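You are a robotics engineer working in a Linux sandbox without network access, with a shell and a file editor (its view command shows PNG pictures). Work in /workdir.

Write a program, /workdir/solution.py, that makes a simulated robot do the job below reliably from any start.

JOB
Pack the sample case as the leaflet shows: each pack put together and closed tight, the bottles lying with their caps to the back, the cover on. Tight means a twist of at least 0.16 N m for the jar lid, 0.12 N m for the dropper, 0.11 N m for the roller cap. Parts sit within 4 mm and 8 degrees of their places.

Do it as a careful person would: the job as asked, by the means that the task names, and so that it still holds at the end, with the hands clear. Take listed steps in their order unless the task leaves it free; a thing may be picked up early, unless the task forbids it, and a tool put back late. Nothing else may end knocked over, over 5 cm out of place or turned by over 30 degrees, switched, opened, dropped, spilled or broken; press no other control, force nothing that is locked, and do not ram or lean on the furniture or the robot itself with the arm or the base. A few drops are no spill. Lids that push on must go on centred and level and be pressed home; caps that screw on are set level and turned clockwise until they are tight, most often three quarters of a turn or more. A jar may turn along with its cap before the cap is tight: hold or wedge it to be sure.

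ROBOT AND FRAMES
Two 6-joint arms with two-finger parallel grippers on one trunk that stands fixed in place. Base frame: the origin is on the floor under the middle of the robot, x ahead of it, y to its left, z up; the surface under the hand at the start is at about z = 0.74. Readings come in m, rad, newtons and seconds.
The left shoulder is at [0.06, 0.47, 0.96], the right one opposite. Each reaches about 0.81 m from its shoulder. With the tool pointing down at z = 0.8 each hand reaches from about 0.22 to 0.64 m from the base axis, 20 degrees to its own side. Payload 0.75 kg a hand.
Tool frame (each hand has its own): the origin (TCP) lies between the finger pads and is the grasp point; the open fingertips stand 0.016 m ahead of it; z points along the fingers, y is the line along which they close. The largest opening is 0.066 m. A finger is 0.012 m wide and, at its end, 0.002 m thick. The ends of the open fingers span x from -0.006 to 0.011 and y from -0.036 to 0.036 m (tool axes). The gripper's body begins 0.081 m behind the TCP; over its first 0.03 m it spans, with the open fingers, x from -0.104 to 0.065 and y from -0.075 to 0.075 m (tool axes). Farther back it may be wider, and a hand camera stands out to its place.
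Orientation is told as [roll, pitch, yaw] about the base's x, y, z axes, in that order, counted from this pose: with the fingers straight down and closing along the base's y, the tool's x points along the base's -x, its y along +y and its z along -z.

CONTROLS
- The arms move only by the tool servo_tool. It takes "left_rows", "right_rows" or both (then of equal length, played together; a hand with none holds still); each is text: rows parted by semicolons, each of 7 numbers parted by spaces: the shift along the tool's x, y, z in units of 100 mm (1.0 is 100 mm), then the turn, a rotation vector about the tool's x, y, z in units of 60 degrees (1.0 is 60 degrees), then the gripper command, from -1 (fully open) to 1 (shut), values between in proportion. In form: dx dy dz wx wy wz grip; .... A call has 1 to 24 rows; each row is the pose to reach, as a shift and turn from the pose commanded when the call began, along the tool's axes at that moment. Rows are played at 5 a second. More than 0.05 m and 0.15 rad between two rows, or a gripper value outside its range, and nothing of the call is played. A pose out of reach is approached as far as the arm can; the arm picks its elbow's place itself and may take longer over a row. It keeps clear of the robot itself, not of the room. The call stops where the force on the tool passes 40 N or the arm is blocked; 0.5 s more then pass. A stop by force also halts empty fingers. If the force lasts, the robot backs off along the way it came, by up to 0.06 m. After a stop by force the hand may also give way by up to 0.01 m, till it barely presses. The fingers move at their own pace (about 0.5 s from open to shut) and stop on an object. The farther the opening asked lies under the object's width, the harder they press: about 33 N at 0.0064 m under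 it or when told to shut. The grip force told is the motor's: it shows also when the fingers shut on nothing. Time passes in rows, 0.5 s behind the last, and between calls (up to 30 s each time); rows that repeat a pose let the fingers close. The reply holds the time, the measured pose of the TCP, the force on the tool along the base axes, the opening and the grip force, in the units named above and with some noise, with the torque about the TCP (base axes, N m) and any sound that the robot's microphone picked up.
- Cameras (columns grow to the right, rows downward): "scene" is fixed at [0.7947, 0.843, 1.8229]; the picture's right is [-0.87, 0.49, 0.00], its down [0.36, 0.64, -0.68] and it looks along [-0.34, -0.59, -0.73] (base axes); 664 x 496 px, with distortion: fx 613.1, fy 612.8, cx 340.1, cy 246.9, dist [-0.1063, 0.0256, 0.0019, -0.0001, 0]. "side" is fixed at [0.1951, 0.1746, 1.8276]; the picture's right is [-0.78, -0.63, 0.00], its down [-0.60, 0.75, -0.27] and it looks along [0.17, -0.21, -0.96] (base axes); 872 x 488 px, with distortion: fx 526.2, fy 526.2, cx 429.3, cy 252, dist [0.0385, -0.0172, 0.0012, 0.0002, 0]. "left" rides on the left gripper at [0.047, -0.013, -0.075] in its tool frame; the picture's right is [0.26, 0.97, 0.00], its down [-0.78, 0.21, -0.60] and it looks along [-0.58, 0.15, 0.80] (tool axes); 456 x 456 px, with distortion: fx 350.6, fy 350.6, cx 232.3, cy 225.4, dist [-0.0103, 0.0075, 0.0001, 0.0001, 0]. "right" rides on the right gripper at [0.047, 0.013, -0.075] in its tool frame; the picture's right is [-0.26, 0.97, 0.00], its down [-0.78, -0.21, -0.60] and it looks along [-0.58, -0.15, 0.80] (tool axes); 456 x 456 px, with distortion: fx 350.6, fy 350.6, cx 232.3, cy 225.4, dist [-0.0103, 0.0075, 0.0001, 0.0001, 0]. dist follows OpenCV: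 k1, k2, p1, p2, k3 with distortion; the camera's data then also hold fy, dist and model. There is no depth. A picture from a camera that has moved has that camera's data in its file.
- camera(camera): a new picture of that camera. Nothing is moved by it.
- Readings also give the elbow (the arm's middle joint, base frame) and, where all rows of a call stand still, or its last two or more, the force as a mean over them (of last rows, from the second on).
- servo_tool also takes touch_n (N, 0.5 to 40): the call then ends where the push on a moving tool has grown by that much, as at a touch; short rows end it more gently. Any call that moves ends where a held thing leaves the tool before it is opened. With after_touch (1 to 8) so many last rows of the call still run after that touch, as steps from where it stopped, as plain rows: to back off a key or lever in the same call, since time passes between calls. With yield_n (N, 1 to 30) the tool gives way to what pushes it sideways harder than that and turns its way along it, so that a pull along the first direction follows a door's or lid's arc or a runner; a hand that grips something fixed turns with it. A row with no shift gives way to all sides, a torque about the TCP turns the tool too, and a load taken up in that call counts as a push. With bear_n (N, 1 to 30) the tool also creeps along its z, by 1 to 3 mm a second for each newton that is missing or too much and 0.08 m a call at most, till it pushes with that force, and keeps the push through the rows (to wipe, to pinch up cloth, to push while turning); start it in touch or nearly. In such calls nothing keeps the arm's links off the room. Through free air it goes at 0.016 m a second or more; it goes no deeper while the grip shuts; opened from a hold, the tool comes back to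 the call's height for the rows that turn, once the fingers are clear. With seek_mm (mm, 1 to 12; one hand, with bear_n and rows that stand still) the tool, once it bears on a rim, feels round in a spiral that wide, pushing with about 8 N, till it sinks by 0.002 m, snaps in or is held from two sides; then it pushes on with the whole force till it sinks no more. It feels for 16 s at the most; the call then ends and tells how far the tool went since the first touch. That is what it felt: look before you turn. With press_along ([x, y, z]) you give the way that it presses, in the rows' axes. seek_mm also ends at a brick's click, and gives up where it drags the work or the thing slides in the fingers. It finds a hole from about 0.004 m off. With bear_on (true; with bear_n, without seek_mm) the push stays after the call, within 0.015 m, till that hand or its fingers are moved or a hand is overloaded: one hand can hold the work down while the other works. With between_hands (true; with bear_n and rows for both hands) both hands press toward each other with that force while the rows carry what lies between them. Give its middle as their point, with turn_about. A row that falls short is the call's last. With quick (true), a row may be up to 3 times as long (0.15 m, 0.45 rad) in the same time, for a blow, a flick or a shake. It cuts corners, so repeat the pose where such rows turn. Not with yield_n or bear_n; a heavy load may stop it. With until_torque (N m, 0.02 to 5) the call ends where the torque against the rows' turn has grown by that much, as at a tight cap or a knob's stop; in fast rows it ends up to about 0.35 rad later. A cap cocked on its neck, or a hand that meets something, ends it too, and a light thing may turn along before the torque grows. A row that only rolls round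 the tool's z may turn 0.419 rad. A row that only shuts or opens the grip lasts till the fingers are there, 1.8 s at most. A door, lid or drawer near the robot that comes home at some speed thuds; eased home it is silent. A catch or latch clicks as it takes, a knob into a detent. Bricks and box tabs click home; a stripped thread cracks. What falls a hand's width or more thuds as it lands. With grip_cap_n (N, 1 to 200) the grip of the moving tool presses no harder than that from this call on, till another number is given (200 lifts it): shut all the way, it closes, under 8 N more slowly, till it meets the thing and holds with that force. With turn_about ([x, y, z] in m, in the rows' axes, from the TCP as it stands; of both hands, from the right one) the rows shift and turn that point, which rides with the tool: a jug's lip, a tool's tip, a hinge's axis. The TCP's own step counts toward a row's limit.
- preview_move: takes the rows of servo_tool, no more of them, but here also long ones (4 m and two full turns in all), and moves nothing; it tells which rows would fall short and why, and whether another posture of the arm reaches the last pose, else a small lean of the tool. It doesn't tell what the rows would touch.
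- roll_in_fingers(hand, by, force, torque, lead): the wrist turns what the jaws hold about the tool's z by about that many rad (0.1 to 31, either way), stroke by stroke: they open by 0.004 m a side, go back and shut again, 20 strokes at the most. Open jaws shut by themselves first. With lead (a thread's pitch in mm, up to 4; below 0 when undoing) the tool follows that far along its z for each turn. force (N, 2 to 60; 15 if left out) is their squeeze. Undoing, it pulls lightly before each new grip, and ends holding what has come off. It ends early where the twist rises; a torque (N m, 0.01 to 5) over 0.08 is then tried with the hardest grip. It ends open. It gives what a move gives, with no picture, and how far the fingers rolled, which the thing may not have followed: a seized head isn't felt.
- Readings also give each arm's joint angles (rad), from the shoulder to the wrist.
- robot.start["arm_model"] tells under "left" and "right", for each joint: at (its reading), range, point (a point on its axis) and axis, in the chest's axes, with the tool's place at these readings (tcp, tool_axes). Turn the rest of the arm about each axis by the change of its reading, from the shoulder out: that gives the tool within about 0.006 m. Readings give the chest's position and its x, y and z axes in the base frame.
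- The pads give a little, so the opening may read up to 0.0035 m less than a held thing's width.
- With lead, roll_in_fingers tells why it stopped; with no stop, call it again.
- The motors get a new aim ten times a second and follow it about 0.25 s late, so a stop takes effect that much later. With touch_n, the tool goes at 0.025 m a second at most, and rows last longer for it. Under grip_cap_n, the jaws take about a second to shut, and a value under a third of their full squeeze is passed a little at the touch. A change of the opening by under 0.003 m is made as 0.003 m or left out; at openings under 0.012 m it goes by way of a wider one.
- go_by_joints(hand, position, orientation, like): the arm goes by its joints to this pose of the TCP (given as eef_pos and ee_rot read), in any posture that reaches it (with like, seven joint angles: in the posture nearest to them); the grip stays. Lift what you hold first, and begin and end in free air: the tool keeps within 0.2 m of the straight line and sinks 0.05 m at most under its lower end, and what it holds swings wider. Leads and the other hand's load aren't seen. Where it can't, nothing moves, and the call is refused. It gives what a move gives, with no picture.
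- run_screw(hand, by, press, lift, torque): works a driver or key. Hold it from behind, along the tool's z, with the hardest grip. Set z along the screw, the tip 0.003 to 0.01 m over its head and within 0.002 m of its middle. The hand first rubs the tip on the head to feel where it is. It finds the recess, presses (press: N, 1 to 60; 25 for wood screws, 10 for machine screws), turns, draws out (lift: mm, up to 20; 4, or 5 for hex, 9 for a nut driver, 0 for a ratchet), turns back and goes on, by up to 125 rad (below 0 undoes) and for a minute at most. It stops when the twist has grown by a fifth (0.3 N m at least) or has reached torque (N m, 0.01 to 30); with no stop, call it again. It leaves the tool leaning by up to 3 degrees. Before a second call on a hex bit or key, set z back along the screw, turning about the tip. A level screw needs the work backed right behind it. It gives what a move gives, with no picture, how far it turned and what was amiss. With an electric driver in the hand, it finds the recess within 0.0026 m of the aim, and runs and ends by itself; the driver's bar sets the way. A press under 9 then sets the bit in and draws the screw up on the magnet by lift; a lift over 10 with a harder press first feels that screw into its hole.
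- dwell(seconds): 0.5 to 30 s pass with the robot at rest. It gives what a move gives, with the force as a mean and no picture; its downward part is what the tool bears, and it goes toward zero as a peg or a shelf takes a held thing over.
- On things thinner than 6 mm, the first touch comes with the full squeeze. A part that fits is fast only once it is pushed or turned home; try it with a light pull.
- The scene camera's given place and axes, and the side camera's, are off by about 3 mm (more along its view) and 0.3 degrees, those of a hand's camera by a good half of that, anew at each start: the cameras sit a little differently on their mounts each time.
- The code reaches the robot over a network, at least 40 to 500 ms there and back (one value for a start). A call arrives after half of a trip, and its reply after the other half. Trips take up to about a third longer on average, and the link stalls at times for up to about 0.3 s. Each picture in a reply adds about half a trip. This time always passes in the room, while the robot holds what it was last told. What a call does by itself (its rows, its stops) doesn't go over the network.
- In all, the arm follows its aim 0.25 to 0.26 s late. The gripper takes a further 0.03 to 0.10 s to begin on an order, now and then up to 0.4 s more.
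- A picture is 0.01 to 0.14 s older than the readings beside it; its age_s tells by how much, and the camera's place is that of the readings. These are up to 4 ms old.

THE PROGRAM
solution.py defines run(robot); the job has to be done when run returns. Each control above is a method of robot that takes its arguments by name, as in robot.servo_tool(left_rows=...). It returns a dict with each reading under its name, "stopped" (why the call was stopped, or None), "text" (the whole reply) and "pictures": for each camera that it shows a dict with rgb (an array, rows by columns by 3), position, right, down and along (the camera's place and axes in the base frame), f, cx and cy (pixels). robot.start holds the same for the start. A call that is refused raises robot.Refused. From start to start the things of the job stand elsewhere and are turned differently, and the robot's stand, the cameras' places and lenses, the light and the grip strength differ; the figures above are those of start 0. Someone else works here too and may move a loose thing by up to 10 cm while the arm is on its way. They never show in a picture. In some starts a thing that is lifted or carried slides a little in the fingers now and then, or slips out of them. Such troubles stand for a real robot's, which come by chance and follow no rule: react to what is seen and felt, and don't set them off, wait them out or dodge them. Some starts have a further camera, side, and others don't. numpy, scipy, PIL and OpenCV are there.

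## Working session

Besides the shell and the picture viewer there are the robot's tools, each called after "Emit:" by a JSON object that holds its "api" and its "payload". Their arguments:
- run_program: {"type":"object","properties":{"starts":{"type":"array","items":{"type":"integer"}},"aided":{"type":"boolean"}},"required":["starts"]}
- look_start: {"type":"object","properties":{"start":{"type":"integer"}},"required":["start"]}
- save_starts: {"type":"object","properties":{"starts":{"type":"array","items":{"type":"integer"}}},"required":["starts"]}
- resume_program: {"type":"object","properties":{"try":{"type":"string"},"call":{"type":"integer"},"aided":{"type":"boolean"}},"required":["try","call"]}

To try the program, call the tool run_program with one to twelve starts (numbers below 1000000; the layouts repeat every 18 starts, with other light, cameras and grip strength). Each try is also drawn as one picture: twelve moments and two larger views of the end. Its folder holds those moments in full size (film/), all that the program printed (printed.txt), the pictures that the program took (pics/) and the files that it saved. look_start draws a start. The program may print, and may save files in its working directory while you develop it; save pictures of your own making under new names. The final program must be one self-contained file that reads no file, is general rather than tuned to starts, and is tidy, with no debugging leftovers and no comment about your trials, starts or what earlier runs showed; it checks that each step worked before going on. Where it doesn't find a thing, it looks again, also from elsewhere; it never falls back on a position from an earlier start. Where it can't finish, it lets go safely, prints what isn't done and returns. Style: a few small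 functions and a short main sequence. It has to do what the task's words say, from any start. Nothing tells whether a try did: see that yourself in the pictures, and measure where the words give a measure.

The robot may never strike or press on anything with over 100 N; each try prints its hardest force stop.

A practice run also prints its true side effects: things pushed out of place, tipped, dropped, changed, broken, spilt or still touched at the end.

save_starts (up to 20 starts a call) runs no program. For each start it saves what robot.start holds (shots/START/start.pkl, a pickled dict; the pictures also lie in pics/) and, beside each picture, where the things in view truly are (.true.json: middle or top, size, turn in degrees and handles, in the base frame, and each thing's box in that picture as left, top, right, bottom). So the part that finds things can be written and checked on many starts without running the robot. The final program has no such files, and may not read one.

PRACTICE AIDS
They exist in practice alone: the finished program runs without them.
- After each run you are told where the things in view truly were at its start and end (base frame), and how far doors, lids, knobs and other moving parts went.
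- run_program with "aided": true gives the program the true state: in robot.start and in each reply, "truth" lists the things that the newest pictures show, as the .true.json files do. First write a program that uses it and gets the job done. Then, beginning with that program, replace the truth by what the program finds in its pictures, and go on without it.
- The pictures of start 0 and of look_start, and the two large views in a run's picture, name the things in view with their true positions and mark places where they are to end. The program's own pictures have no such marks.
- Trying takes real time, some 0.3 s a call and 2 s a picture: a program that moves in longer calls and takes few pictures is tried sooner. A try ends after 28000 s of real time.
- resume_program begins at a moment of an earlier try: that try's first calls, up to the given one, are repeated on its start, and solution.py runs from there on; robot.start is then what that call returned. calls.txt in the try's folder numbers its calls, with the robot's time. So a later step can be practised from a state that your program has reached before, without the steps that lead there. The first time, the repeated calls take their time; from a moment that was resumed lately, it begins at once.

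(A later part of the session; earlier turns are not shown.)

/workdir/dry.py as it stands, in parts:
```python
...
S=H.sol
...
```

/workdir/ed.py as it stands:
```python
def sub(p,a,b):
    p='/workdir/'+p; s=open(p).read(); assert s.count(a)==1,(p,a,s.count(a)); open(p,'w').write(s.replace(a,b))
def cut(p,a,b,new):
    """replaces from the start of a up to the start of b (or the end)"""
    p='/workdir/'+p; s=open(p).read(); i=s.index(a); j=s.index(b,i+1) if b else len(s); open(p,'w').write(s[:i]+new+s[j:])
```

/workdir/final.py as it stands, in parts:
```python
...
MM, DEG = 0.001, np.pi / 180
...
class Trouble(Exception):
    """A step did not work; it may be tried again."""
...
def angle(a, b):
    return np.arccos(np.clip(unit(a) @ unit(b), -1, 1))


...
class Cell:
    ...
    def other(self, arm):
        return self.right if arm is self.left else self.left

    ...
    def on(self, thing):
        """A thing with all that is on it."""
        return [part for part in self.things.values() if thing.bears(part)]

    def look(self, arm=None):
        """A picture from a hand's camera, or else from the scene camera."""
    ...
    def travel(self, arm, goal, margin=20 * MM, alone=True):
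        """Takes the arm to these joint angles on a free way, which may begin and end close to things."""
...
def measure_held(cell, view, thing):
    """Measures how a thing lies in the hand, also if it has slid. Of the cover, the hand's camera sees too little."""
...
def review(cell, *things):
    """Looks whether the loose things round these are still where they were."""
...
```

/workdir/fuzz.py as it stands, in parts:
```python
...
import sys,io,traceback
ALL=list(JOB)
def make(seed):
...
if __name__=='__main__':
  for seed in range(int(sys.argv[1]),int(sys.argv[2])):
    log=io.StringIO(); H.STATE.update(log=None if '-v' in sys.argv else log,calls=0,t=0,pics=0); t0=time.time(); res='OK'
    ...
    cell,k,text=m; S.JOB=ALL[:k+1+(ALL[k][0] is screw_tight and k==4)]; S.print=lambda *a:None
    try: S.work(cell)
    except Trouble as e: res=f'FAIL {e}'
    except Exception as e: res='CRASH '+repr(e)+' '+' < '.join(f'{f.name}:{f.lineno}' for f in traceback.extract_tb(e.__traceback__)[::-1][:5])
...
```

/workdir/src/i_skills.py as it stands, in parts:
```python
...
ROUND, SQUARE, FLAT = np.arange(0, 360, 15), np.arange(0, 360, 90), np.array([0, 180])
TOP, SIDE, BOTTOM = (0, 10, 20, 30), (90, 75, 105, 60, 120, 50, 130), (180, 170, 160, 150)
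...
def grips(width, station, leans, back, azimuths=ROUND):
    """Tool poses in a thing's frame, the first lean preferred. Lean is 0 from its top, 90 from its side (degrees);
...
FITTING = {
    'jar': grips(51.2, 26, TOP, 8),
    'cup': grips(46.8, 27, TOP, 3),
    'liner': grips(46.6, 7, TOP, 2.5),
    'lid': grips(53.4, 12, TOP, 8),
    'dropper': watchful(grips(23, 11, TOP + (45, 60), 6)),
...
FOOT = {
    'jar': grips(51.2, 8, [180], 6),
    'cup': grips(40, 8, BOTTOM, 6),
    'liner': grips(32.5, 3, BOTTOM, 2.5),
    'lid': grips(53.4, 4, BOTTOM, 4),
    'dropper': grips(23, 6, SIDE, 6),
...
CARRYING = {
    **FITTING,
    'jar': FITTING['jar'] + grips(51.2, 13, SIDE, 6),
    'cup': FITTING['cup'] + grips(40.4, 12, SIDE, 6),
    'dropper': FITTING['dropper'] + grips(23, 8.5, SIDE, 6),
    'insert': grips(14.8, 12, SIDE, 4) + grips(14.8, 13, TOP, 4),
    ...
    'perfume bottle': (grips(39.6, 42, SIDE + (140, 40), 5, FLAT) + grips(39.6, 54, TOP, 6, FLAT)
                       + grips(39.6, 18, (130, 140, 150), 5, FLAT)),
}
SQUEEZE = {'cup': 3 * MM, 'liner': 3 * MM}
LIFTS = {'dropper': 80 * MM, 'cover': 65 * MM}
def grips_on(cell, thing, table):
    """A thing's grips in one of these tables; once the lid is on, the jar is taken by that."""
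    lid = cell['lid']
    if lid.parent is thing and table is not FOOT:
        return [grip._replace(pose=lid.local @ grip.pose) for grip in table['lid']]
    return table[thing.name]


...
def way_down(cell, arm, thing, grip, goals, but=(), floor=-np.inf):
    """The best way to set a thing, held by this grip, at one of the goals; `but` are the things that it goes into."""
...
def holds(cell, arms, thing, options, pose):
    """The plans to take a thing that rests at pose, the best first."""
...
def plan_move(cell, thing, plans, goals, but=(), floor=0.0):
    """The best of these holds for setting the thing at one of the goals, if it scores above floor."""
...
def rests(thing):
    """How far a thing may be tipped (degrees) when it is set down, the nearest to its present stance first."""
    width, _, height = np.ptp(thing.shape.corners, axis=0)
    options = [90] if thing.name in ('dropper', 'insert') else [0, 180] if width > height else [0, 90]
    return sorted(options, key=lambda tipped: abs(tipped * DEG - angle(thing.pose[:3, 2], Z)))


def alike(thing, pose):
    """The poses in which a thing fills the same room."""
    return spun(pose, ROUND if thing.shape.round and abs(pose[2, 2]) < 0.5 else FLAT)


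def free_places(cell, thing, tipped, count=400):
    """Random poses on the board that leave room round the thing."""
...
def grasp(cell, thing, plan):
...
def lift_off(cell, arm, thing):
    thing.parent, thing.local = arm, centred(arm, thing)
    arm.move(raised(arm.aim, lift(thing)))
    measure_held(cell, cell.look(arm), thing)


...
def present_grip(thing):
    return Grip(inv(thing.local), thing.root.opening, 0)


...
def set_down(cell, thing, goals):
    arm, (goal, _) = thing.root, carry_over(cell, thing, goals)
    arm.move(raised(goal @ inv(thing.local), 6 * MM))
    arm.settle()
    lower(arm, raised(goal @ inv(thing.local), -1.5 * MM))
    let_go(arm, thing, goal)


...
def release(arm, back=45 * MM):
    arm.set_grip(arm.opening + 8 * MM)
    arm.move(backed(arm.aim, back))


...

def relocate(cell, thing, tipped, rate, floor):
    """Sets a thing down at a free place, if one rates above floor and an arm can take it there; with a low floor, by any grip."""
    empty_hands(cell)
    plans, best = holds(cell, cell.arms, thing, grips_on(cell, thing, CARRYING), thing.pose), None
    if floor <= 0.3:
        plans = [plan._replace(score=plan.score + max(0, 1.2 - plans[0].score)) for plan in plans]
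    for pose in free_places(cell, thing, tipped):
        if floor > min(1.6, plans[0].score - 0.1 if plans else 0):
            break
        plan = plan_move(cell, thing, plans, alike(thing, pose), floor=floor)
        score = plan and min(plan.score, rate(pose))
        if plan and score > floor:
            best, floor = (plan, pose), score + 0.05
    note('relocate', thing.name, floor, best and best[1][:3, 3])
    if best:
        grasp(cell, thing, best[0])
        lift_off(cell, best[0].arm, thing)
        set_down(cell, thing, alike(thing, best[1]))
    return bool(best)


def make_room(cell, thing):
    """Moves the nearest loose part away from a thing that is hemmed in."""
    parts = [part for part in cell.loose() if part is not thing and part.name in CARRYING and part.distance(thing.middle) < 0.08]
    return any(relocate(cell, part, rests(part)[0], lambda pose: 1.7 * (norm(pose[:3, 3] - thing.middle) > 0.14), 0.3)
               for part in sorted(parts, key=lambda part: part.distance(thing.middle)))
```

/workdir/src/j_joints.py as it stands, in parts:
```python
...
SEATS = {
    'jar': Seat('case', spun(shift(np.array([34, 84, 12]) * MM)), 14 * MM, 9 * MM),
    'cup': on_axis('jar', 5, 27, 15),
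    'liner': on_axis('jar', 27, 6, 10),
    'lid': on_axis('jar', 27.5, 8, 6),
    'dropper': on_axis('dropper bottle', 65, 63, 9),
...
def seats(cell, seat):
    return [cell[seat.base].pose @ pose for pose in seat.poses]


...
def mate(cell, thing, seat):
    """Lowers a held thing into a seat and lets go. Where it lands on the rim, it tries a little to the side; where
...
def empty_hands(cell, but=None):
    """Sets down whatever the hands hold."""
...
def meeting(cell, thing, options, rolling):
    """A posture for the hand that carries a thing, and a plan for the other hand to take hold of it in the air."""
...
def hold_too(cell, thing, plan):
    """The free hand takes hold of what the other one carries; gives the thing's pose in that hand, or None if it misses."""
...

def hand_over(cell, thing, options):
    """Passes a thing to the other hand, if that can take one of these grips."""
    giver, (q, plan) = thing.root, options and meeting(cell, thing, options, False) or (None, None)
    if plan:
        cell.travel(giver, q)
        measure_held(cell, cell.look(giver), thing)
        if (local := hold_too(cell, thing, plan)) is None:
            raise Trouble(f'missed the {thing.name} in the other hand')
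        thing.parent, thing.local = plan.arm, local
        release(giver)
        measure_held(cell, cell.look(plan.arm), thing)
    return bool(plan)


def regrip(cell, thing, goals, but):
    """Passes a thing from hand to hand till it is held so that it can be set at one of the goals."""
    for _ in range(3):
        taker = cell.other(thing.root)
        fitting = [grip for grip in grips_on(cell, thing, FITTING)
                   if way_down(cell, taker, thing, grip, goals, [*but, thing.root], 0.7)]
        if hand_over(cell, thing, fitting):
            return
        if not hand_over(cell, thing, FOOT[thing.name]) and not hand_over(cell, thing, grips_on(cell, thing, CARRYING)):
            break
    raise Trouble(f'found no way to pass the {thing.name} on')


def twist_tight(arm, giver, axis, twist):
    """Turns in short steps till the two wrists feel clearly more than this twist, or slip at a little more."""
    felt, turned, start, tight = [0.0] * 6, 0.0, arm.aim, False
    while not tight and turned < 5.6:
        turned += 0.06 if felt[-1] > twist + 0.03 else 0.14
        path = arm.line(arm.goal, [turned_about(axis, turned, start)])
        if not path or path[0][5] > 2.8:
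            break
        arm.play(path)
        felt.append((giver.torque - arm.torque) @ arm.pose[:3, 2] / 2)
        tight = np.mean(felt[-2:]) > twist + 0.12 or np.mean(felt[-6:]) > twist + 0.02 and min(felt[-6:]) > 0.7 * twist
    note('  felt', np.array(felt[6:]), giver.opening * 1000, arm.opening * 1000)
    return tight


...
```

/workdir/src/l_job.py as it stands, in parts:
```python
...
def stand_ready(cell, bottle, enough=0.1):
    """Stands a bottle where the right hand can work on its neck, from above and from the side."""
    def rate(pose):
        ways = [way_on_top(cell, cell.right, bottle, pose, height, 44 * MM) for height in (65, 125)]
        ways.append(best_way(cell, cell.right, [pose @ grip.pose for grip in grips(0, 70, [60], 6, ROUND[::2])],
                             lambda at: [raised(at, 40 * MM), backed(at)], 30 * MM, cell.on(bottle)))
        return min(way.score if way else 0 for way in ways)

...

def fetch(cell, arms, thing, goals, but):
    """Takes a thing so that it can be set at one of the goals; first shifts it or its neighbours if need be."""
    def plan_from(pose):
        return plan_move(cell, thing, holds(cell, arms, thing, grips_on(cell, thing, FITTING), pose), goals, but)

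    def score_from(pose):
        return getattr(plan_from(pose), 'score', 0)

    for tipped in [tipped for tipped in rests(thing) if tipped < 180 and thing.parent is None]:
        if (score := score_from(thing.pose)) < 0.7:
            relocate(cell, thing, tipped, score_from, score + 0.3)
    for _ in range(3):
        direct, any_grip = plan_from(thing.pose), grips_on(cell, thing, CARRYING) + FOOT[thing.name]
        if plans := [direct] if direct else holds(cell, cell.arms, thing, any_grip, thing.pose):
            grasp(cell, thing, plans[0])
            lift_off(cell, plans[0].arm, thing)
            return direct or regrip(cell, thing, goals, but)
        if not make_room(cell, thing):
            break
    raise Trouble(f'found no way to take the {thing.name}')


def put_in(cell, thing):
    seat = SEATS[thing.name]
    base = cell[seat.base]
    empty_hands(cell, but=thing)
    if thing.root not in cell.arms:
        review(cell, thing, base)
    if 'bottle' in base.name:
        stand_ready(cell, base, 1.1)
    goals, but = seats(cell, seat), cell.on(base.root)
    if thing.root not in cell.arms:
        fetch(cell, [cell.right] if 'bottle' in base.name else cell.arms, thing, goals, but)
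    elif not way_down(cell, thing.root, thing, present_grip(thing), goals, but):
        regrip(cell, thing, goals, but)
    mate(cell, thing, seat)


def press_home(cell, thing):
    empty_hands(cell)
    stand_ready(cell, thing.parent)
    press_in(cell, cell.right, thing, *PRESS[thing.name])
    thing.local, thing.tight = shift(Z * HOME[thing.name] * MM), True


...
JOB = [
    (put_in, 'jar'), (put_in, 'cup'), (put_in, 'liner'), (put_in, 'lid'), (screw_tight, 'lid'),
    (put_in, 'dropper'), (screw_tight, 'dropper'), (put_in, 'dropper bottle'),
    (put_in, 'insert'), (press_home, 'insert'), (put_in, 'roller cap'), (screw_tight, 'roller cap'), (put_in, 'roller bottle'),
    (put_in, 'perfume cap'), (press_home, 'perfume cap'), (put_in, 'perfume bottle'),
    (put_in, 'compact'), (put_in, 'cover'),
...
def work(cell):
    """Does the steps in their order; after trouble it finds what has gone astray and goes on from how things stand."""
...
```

```bash
cd /workdir; python3 - <<'EOF'
from ed import *
cut('src/j_joints.py','def hand_over(','def twist_tight','''def hand_over(cell, thing, options):
    """Passes a thing to the other hand, if that can take one of these grips."""
    options = [grip for grip in options if angle(grip.pose[:3, 2], thing.local[2, :3]) > 65 * DEG]
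    giver, (q, plan) = thing.root, options and meeting(cell, thing, options, False) or (None, None)
    if plan:
        cell.travel(giver, q)
        measure_held(cell, cell.look(giver), thing)
        if (local := hold_too(cell, thing, plan)) is None:
            raise Trouble(f'missed the {thing.name} in the other hand')
        thing.parent, thing.local = plan.arm, local
        release(giver)
        measure_held(cell, cell.look(plan.arm), thing)
    return bool(plan)


def regrip(cell, thing, goals, but, rate):
    """Brings a badly held thing a step nearer to the goals: into the other hand, or down at a place that rates well."""
    taker = cell.other(thing.root)
    fitting = [grip for grip in grips_on(cell, thing, FITTING)
               if way_down(cell, taker, thing, grip, goals, [*but, thing.root], 0.7)]
    return (hand_over(cell, thing, fitting) or put_ready(cell, thing, rate)
            or hand_over(cell, thing, FOOT[thing.name]) or hand_over(cell, thing, grips_on(cell, thing, CARRYING)))


''')
sub('src/i_skills.py','def relocate(','''def put_ready(cell, thing, rate):
    """Sets a held thing down at a free place that rates well; tells if there was one."""
    for pose in (pose for tipped in rests(thing) if tipped < 180 for pose in free_places(cell, thing, tipped)):
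        if way_down(cell, thing.root, thing, present_grip(thing), alike(thing, pose), floor=0.5) and rate(pose) > 0.9:
            set_down(cell, thing, alike(thing, pose))
            return True
    return False


def relocate(''')
sub('src/i_skills.py',"""                       + grips(39.6, 18, (130, 140, 150), 5, FLAT)),
""","""                       + grips(39.6, 18, (130, 140, 150), 5, FLAT)),
    'compact': FITTING['compact'] + grips(45.2, 9, SIDE, 0, SQUARE),
""")
cut('src/l_job.py','def fetch(','def press_home','''def fetch(cell, arms, thing, goals, but):
    """Gets a thing into a hand so that it can be set at one of the goals; shifts it or its neighbours if need be."""
    def plan_from(pose):
        return plan_move(cell, thing, holds(cell, arms, thing, grips_on(cell, thing, FITTING), pose), goals, but)

    def score_from(pose):
        return getattr(plan_from(pose), 'score', 0)

    def take():
        for tipped in [tipped for tipped in rests(thing) if tipped < 180 and thing.parent is None]:
            if (score := score_from(thing.pose)) < 0.7:
                relocate(cell, thing, tipped, score_from, score + 0.3)
        direct, any_grip = plan_from(thing.pose), grips_on(cell, thing, CARRYING) + FOOT[thing.name]
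        for plan in [direct] if direct else holds(cell, cell.arms, thing, any_grip, thing.pose)[:1]:
            grasp(cell, thing, plan)
            lift_off(cell, plan.arm, thing)
        return thing.root in cell.arms or make_room(cell, thing)

    for _ in range(8):
        held = thing.root in cell.arms
        if held and way_down(cell, thing.root, thing, present_grip(thing), goals, but):
            return
        if not (regrip(cell, thing, goals, but, score_from) if held else take()):
            break
    raise Trouble(f'found no way to take the {thing.name} to its seat')


def put_in(cell, thing):
    seat = SEATS[thing.name]
    base = cell[seat.base]
    empty_hands(cell, but=thing)
    if thing.root not in cell.arms:
        review(cell, thing, base)
    if 'bottle' in base.name:
        stand_ready(cell, base, 1.1)
    fetch(cell, [cell.right] if 'bottle' in base.name else cell.arms, thing, seats(cell, seat), cell.on(base.root))
    mate(cell, thing, seat)


''')
sub('fuzz.py',"for seed in range(int(sys.argv[1]),int(sys.argv[2])):","for seed in eval(sys.argv[1]):")
sub('fuzz.py',"    try: S.work(cell)\n","    signal.alarm(240)\n    try: S.work(cell)\n")
sub('fuzz.py',"ALL=list(JOB)","import signal\ndef _late(*a): raise TimeoutError()\nsignal.signal(signal.SIGALRM,_late)\nALL=list(JOB)")
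EOF
python3 build.py; (timeout 550 python3 fuzz.py '[18,15,512,13,*range(19,400)]' > fz0.txt 2>&1 &); timeout 550 python3 fuzz.py '[524,10,*range(525,900)]' > fz1.txt 2>&1; cat fz0.txt fz1.txt | wc -l; (head -4 fz0.txt; head -2 fz1.txt; echo; cat fz0.txt fz1.txt | grep -v 'OK.*\[\]') | cut -c1-250
```

```text
used once: ['__getitem__']
2230 lines; over 130: 0 longest 130
347
18 OK | L16 put_i lid tip 180 fell at [0.321, 0.03, 0.759] yaw 49 | calls 60 cpu 5 grasps 2 meet 1 []
15 OK | L16 put_i compact tip 90 fell at [0.385, -0.196, 0.773] yaw 223 | calls 35 cpu 1 grasps 1 meet 1 []
512 OK | L6 put_i compact tip 90 fell at [0.391, 0.143, 0.773] yaw 355 | calls 43 cpu 1 grasps 2 meet 0 []
13 FAIL found no way to take the jar to its seat | L16 screw lid /jar tip 90 fell at [0.488, 0.132, 0.776] yaw 33 | calls 34 cpu 6 grasps 1 meet 0 [' found no way to take the jar to its seat']
524 OK | L1 put_i liner tip 180 fell at [0.394, 0.225, 0.754] yaw 233 | calls 62 cpu 11 grasps 2 meet 1 []
10 FAIL found no way to take the dropper to its seat | L13 put_i dropper tip 90 fell at [0.578, -0.233, 0.762] yaw 291 | calls 35 cpu 2 grasps 1 meet 0 [' found no way to take the dropper to its seat']

13 FAIL found no way to take the jar to its seat | L16 screw lid /jar tip 90 fell at [0.488, 0.132, 0.776] yaw 33 | calls 34 cpu 6 grasps 1 meet 0 [' found no way to take the jar to its seat']
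32 FAIL found no way to take the jar to its seat | L15 screw lid /jar tip 180 fell at [0.606, 0.112, 0.778] yaw 233 | calls 165 cpu 8 grasps 8 meet 0 [' found no way to take the jar to its seat']
35 FAIL found no way to take the jar to its seat | L1 screw lid /jar tip 0 fell at [0.657, 0.05, 0.766] yaw 140 | calls 14 cpu 0 grasps 0 meet 0 [' found no way to take the jar to its seat']
41 FAIL found no way to take the jar to its seat | L11 screw lid /jar tip 90 fell at [0.342, 0.061, 0.776] yaw 242 | calls 14 cpu 0 grasps 0 meet 0 [' found no way to take the jar to its seat']
50 FAIL found no way to take the compact to its seat | L14 put_i compact tip 90 fell at [0.441, 0.002, 0.773] yaw 283 | calls 14 cpu 1 grasps 0 meet 0 [' found no way to take the compact to its seat']
57 FAIL found no way to take the jar to its seat | L1 screw lid /jar tip 0 fell at [0.66, 0.081, 0.766] yaw 28 | calls 14 cpu 0 grasps 0 meet 0 [' found no way to take the jar to its seat']
78 FAIL found no way to take the lid to its seat | L13 put_i lid tip 90 fell at [0.385, 0.004, 0.776] yaw 341 | calls 14 cpu 0 grasps 0 meet 0 [' found no way to take the lid to its seat']
82 FAIL found no way to take the perfume bottle to its seat | L12 put_i perfume bottle tip 90 fell at [0.692, -0.18, 0.752] yaw 276 | calls 14 cpu 0 grasps 0 meet 0 [' found no way to take the perfume bottle to its seat']
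85 OK | L12 screw dropper /dropper bottle tip 90 fell at [0.425, -0.083, 0.766] yaw 99 | calls 75 cpu 6 grasps 3 meet 1 [' the right arm cannot reach there']
89 FAIL found no way to take the dropper to its seat | L15 put_i dropper tip 90 fell at [0.549, -0.181, 0.762] yaw 359 | calls 61 cpu 3 grasps 2 meet 0 [' found no way to take the dropper to its seat']
96 FAIL found no way to take the jar to its seat | L14 screw lid /jar tip 180 fell at [0.655, -0.026, 0.778] yaw 120 | calls 14 cpu 0 grasps 0 meet 0 [' found no way to take the jar to its seat']
108 OK | L0 screw roller cap /roller bottle tip 90 fell at [0.404, -0.385, 0.76] yaw 191 | calls 52 cpu 9 grasps 3 meet 1 [' found no free way']
117 FAIL found no way to take the dropper to its seat | L2 put_i dropper tip 90 fell at [0.555, -0.121, 0.762] yaw 346 | calls 41 cpu 2 grasps 1 meet 0 [' found no way to take the dropper to its seat']
124 FAIL found no way to take the jar to its seat | L15 screw lid /jar tip 90 fell at [0.348, -0.033, 0.776] yaw 133 | calls 14 cpu 0 grasps 0 meet 0 [' found no way to take the jar to its seat']
149 FAIL found no way to take the jar to its seat | L5 screw lid /jar tip 0 fell at [0.656, -0.016, 0.766] yaw 226 | calls 14 cpu 0 grasps 0 meet 0 [' found no way to take the jar to its seat']
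153 FAIL found no place to stand the perfume bottle | L12 put_i perfume cap /perfume bottle tip 90 moved at [0.765, -0.262, 0.752] yaw 233 | calls 14 cpu 0 grasps 0 meet 0 [' found no place to stand the perfume bottle']
181 OK | L12 screw dropper /dropper bottle tip 90 fell at [0.411, 0.053, 0.766] yaw 231 | calls 52 cpu 9 grasps 3 meet 1 [' found no free way']
187 FAIL found no way to take the perfume cap to its seat | L10 put_i perfume cap tip 90 fell at [0.448, -0.084, 0.761] yaw 264 | calls 55 cpu 3 grasps 2 meet 0 [' found no way to take the perfume cap to its seat']
10 FAIL found no way to take the dropper to its seat | L13 put_i dropper tip 90 fell at [0.578, -0.233, 0.762] yaw 291 | calls 35 cpu 2 grasps 1 meet 0 [' found no way to take the dropper to its seat']
531 FAIL found no way to take the lid to its seat | L9 put_i lid tip 90 fell at [0.307, 0.097, 0.776] yaw 342 | calls 14 cpu 0 grasps 0 meet 0 [' found no way to take the lid to its seat']
533 FAIL found no way to take the jar to its seat | L10 screw lid /jar tip 180 fell at [0.652, 0.11, 0.778] yaw 273 | calls 108 cpu 5 grasps 5 meet 0 [' found no way to take the jar to its seat']
547 FAIL found no way to take the jar to its seat | L5 screw lid /jar tip 180 fell at [0.655, -0.002, 0.778] yaw 28 | calls 14 cpu 0 grasps 0 meet 0 [' found no way to take the jar to its seat']
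571 FAIL found no way to take the roller cap to its seat | L17 put_i roller cap tip 90 fell at [0.581, -0.246, 0.76] yaw 1 | calls 39 cpu 2 grasps 1 meet 0 [' found no way to take the roller cap to its seat']
574 FAIL found no way to take the jar to its seat | L3 screw lid /jar tip 90 fell at [0.487, 0.206, 0.776] yaw 313 | calls 34 cpu 8 grasps 1 meet 0 [' found no way to take the jar to its seat']
578 FAIL found no way to take the jar to its seat | L14 screw lid /jar tip 0 fell at [0.661, 0.083, 0.766] yaw 24 | calls 127 cpu 7 grasps 6 meet 0 [' found no way to take the jar to its seat']
585 FAIL found no way to take the lid to its seat | L2 put_i lid tip 90 fell at [0.367, 0.103, 0.776] yaw 20 | calls 38 cpu 1 grasps 1 meet 0 [' found no way to take the lid to its seat']
605 OK | L4 screw roller cap /roller bottle tip 90 fell at [0.5, -0.166, 0.76] yaw 139 | calls 51 cpu 8 grasps 3 meet 1 [' found no free way']
646 OK | L10 screw roller cap /roller bottle tip 90 fell at [0.597, -0.332, 0.76] yaw 215 | calls 55 cpu 9 grasps 3 meet 1 [' found no free way']
649 FAIL found no way to take the lid to its seat | L11 put_i lid tip 90 fell at [0.379, 0.123, 0.776] yaw 302 | calls 14 cpu 0 grasps 0 meet 0 [' found no way to take the lid to its seat']
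677 FAIL found no way to take the jar to its seat | L5 screw lid /jar tip 180 fell at [0.655, -0.025, 0.778] yaw 306 | calls 14 cpu 0 grasps 0 meet 0 [' found no way to take the jar to its seat']
682 OK | L14 screw roller cap /roller bottle tip 90 fell at [0.487, -0.268, 0.76] yaw 150 | calls 49 cpu 9 grasps 3 meet 1 [' found no free way']
```

```bash
cd /workdir; ls; wc -l src/*.py final.py
```

```text
__pycache__
bench.py
bheld.py
build.py
cal005.pkl
casefits.pkl
collect1.py
crops.py
data.py
devrob.py
devvis.py
dig.py
dims.py
dry.py
dry.txt
ed.py
exp.py
exp_cap.py
exp_jar.py
exp_whole.py
expbase.py
final.py
fitkin.py
fitpack.py
fuzz.py
fz0.txt
fz1.txt
fzv18.txt
fzv524.txt
harness.py
kin.py
last.sh
lib_dev.py
lk.py
loader.py
looks.py
mon.sh
off.py
overs.py
p1.py
pics
plot.py
pv.py
rect.py
runs
seg.sh
sfm.py
sh.py
shots
solution.py
src
src_ctx10
src_ctx11
src_ctx7
src_ctx8
src_ctx9
start0
t1.py
t10.py
t11.py
t12.py
t13.py
t14.py
t15.py
t16.py
t17.py
t18.py
t19.py
t2.py
t20.py
t21.py
t22.py
t23.py
t24.py
t25.py
t26.py
t27.py
t28.py
t29.py
t3.py
t30.py
t31.py
t32.py
t33.py
t34.py
t4.py
t5.py
t6.py
t7.py
t8.py
t9.py
tcal.py
tends.py
tfaint.py
tfam.py
tfind.py
tins.py
tseat.py
tseat2.py
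tseat3.py
tseat4.py
tseat5.py
tseat6.py
tseat7.py
view
which.txt
   154 src/a_geom.py
    83 src/b_kin.py
   139 src/c_vision.py
   171 src/d_arm.py
    88 src/e_things.py
   167 src/f_cell.py
   124 src/g_calib.py
   112 src/h_measure.py
   337 src/i_skills.py
   324 src/j_joints.py
   383 src/k_find.py
   182 src/l_job.py
  2229 final.py
  4493 total
```

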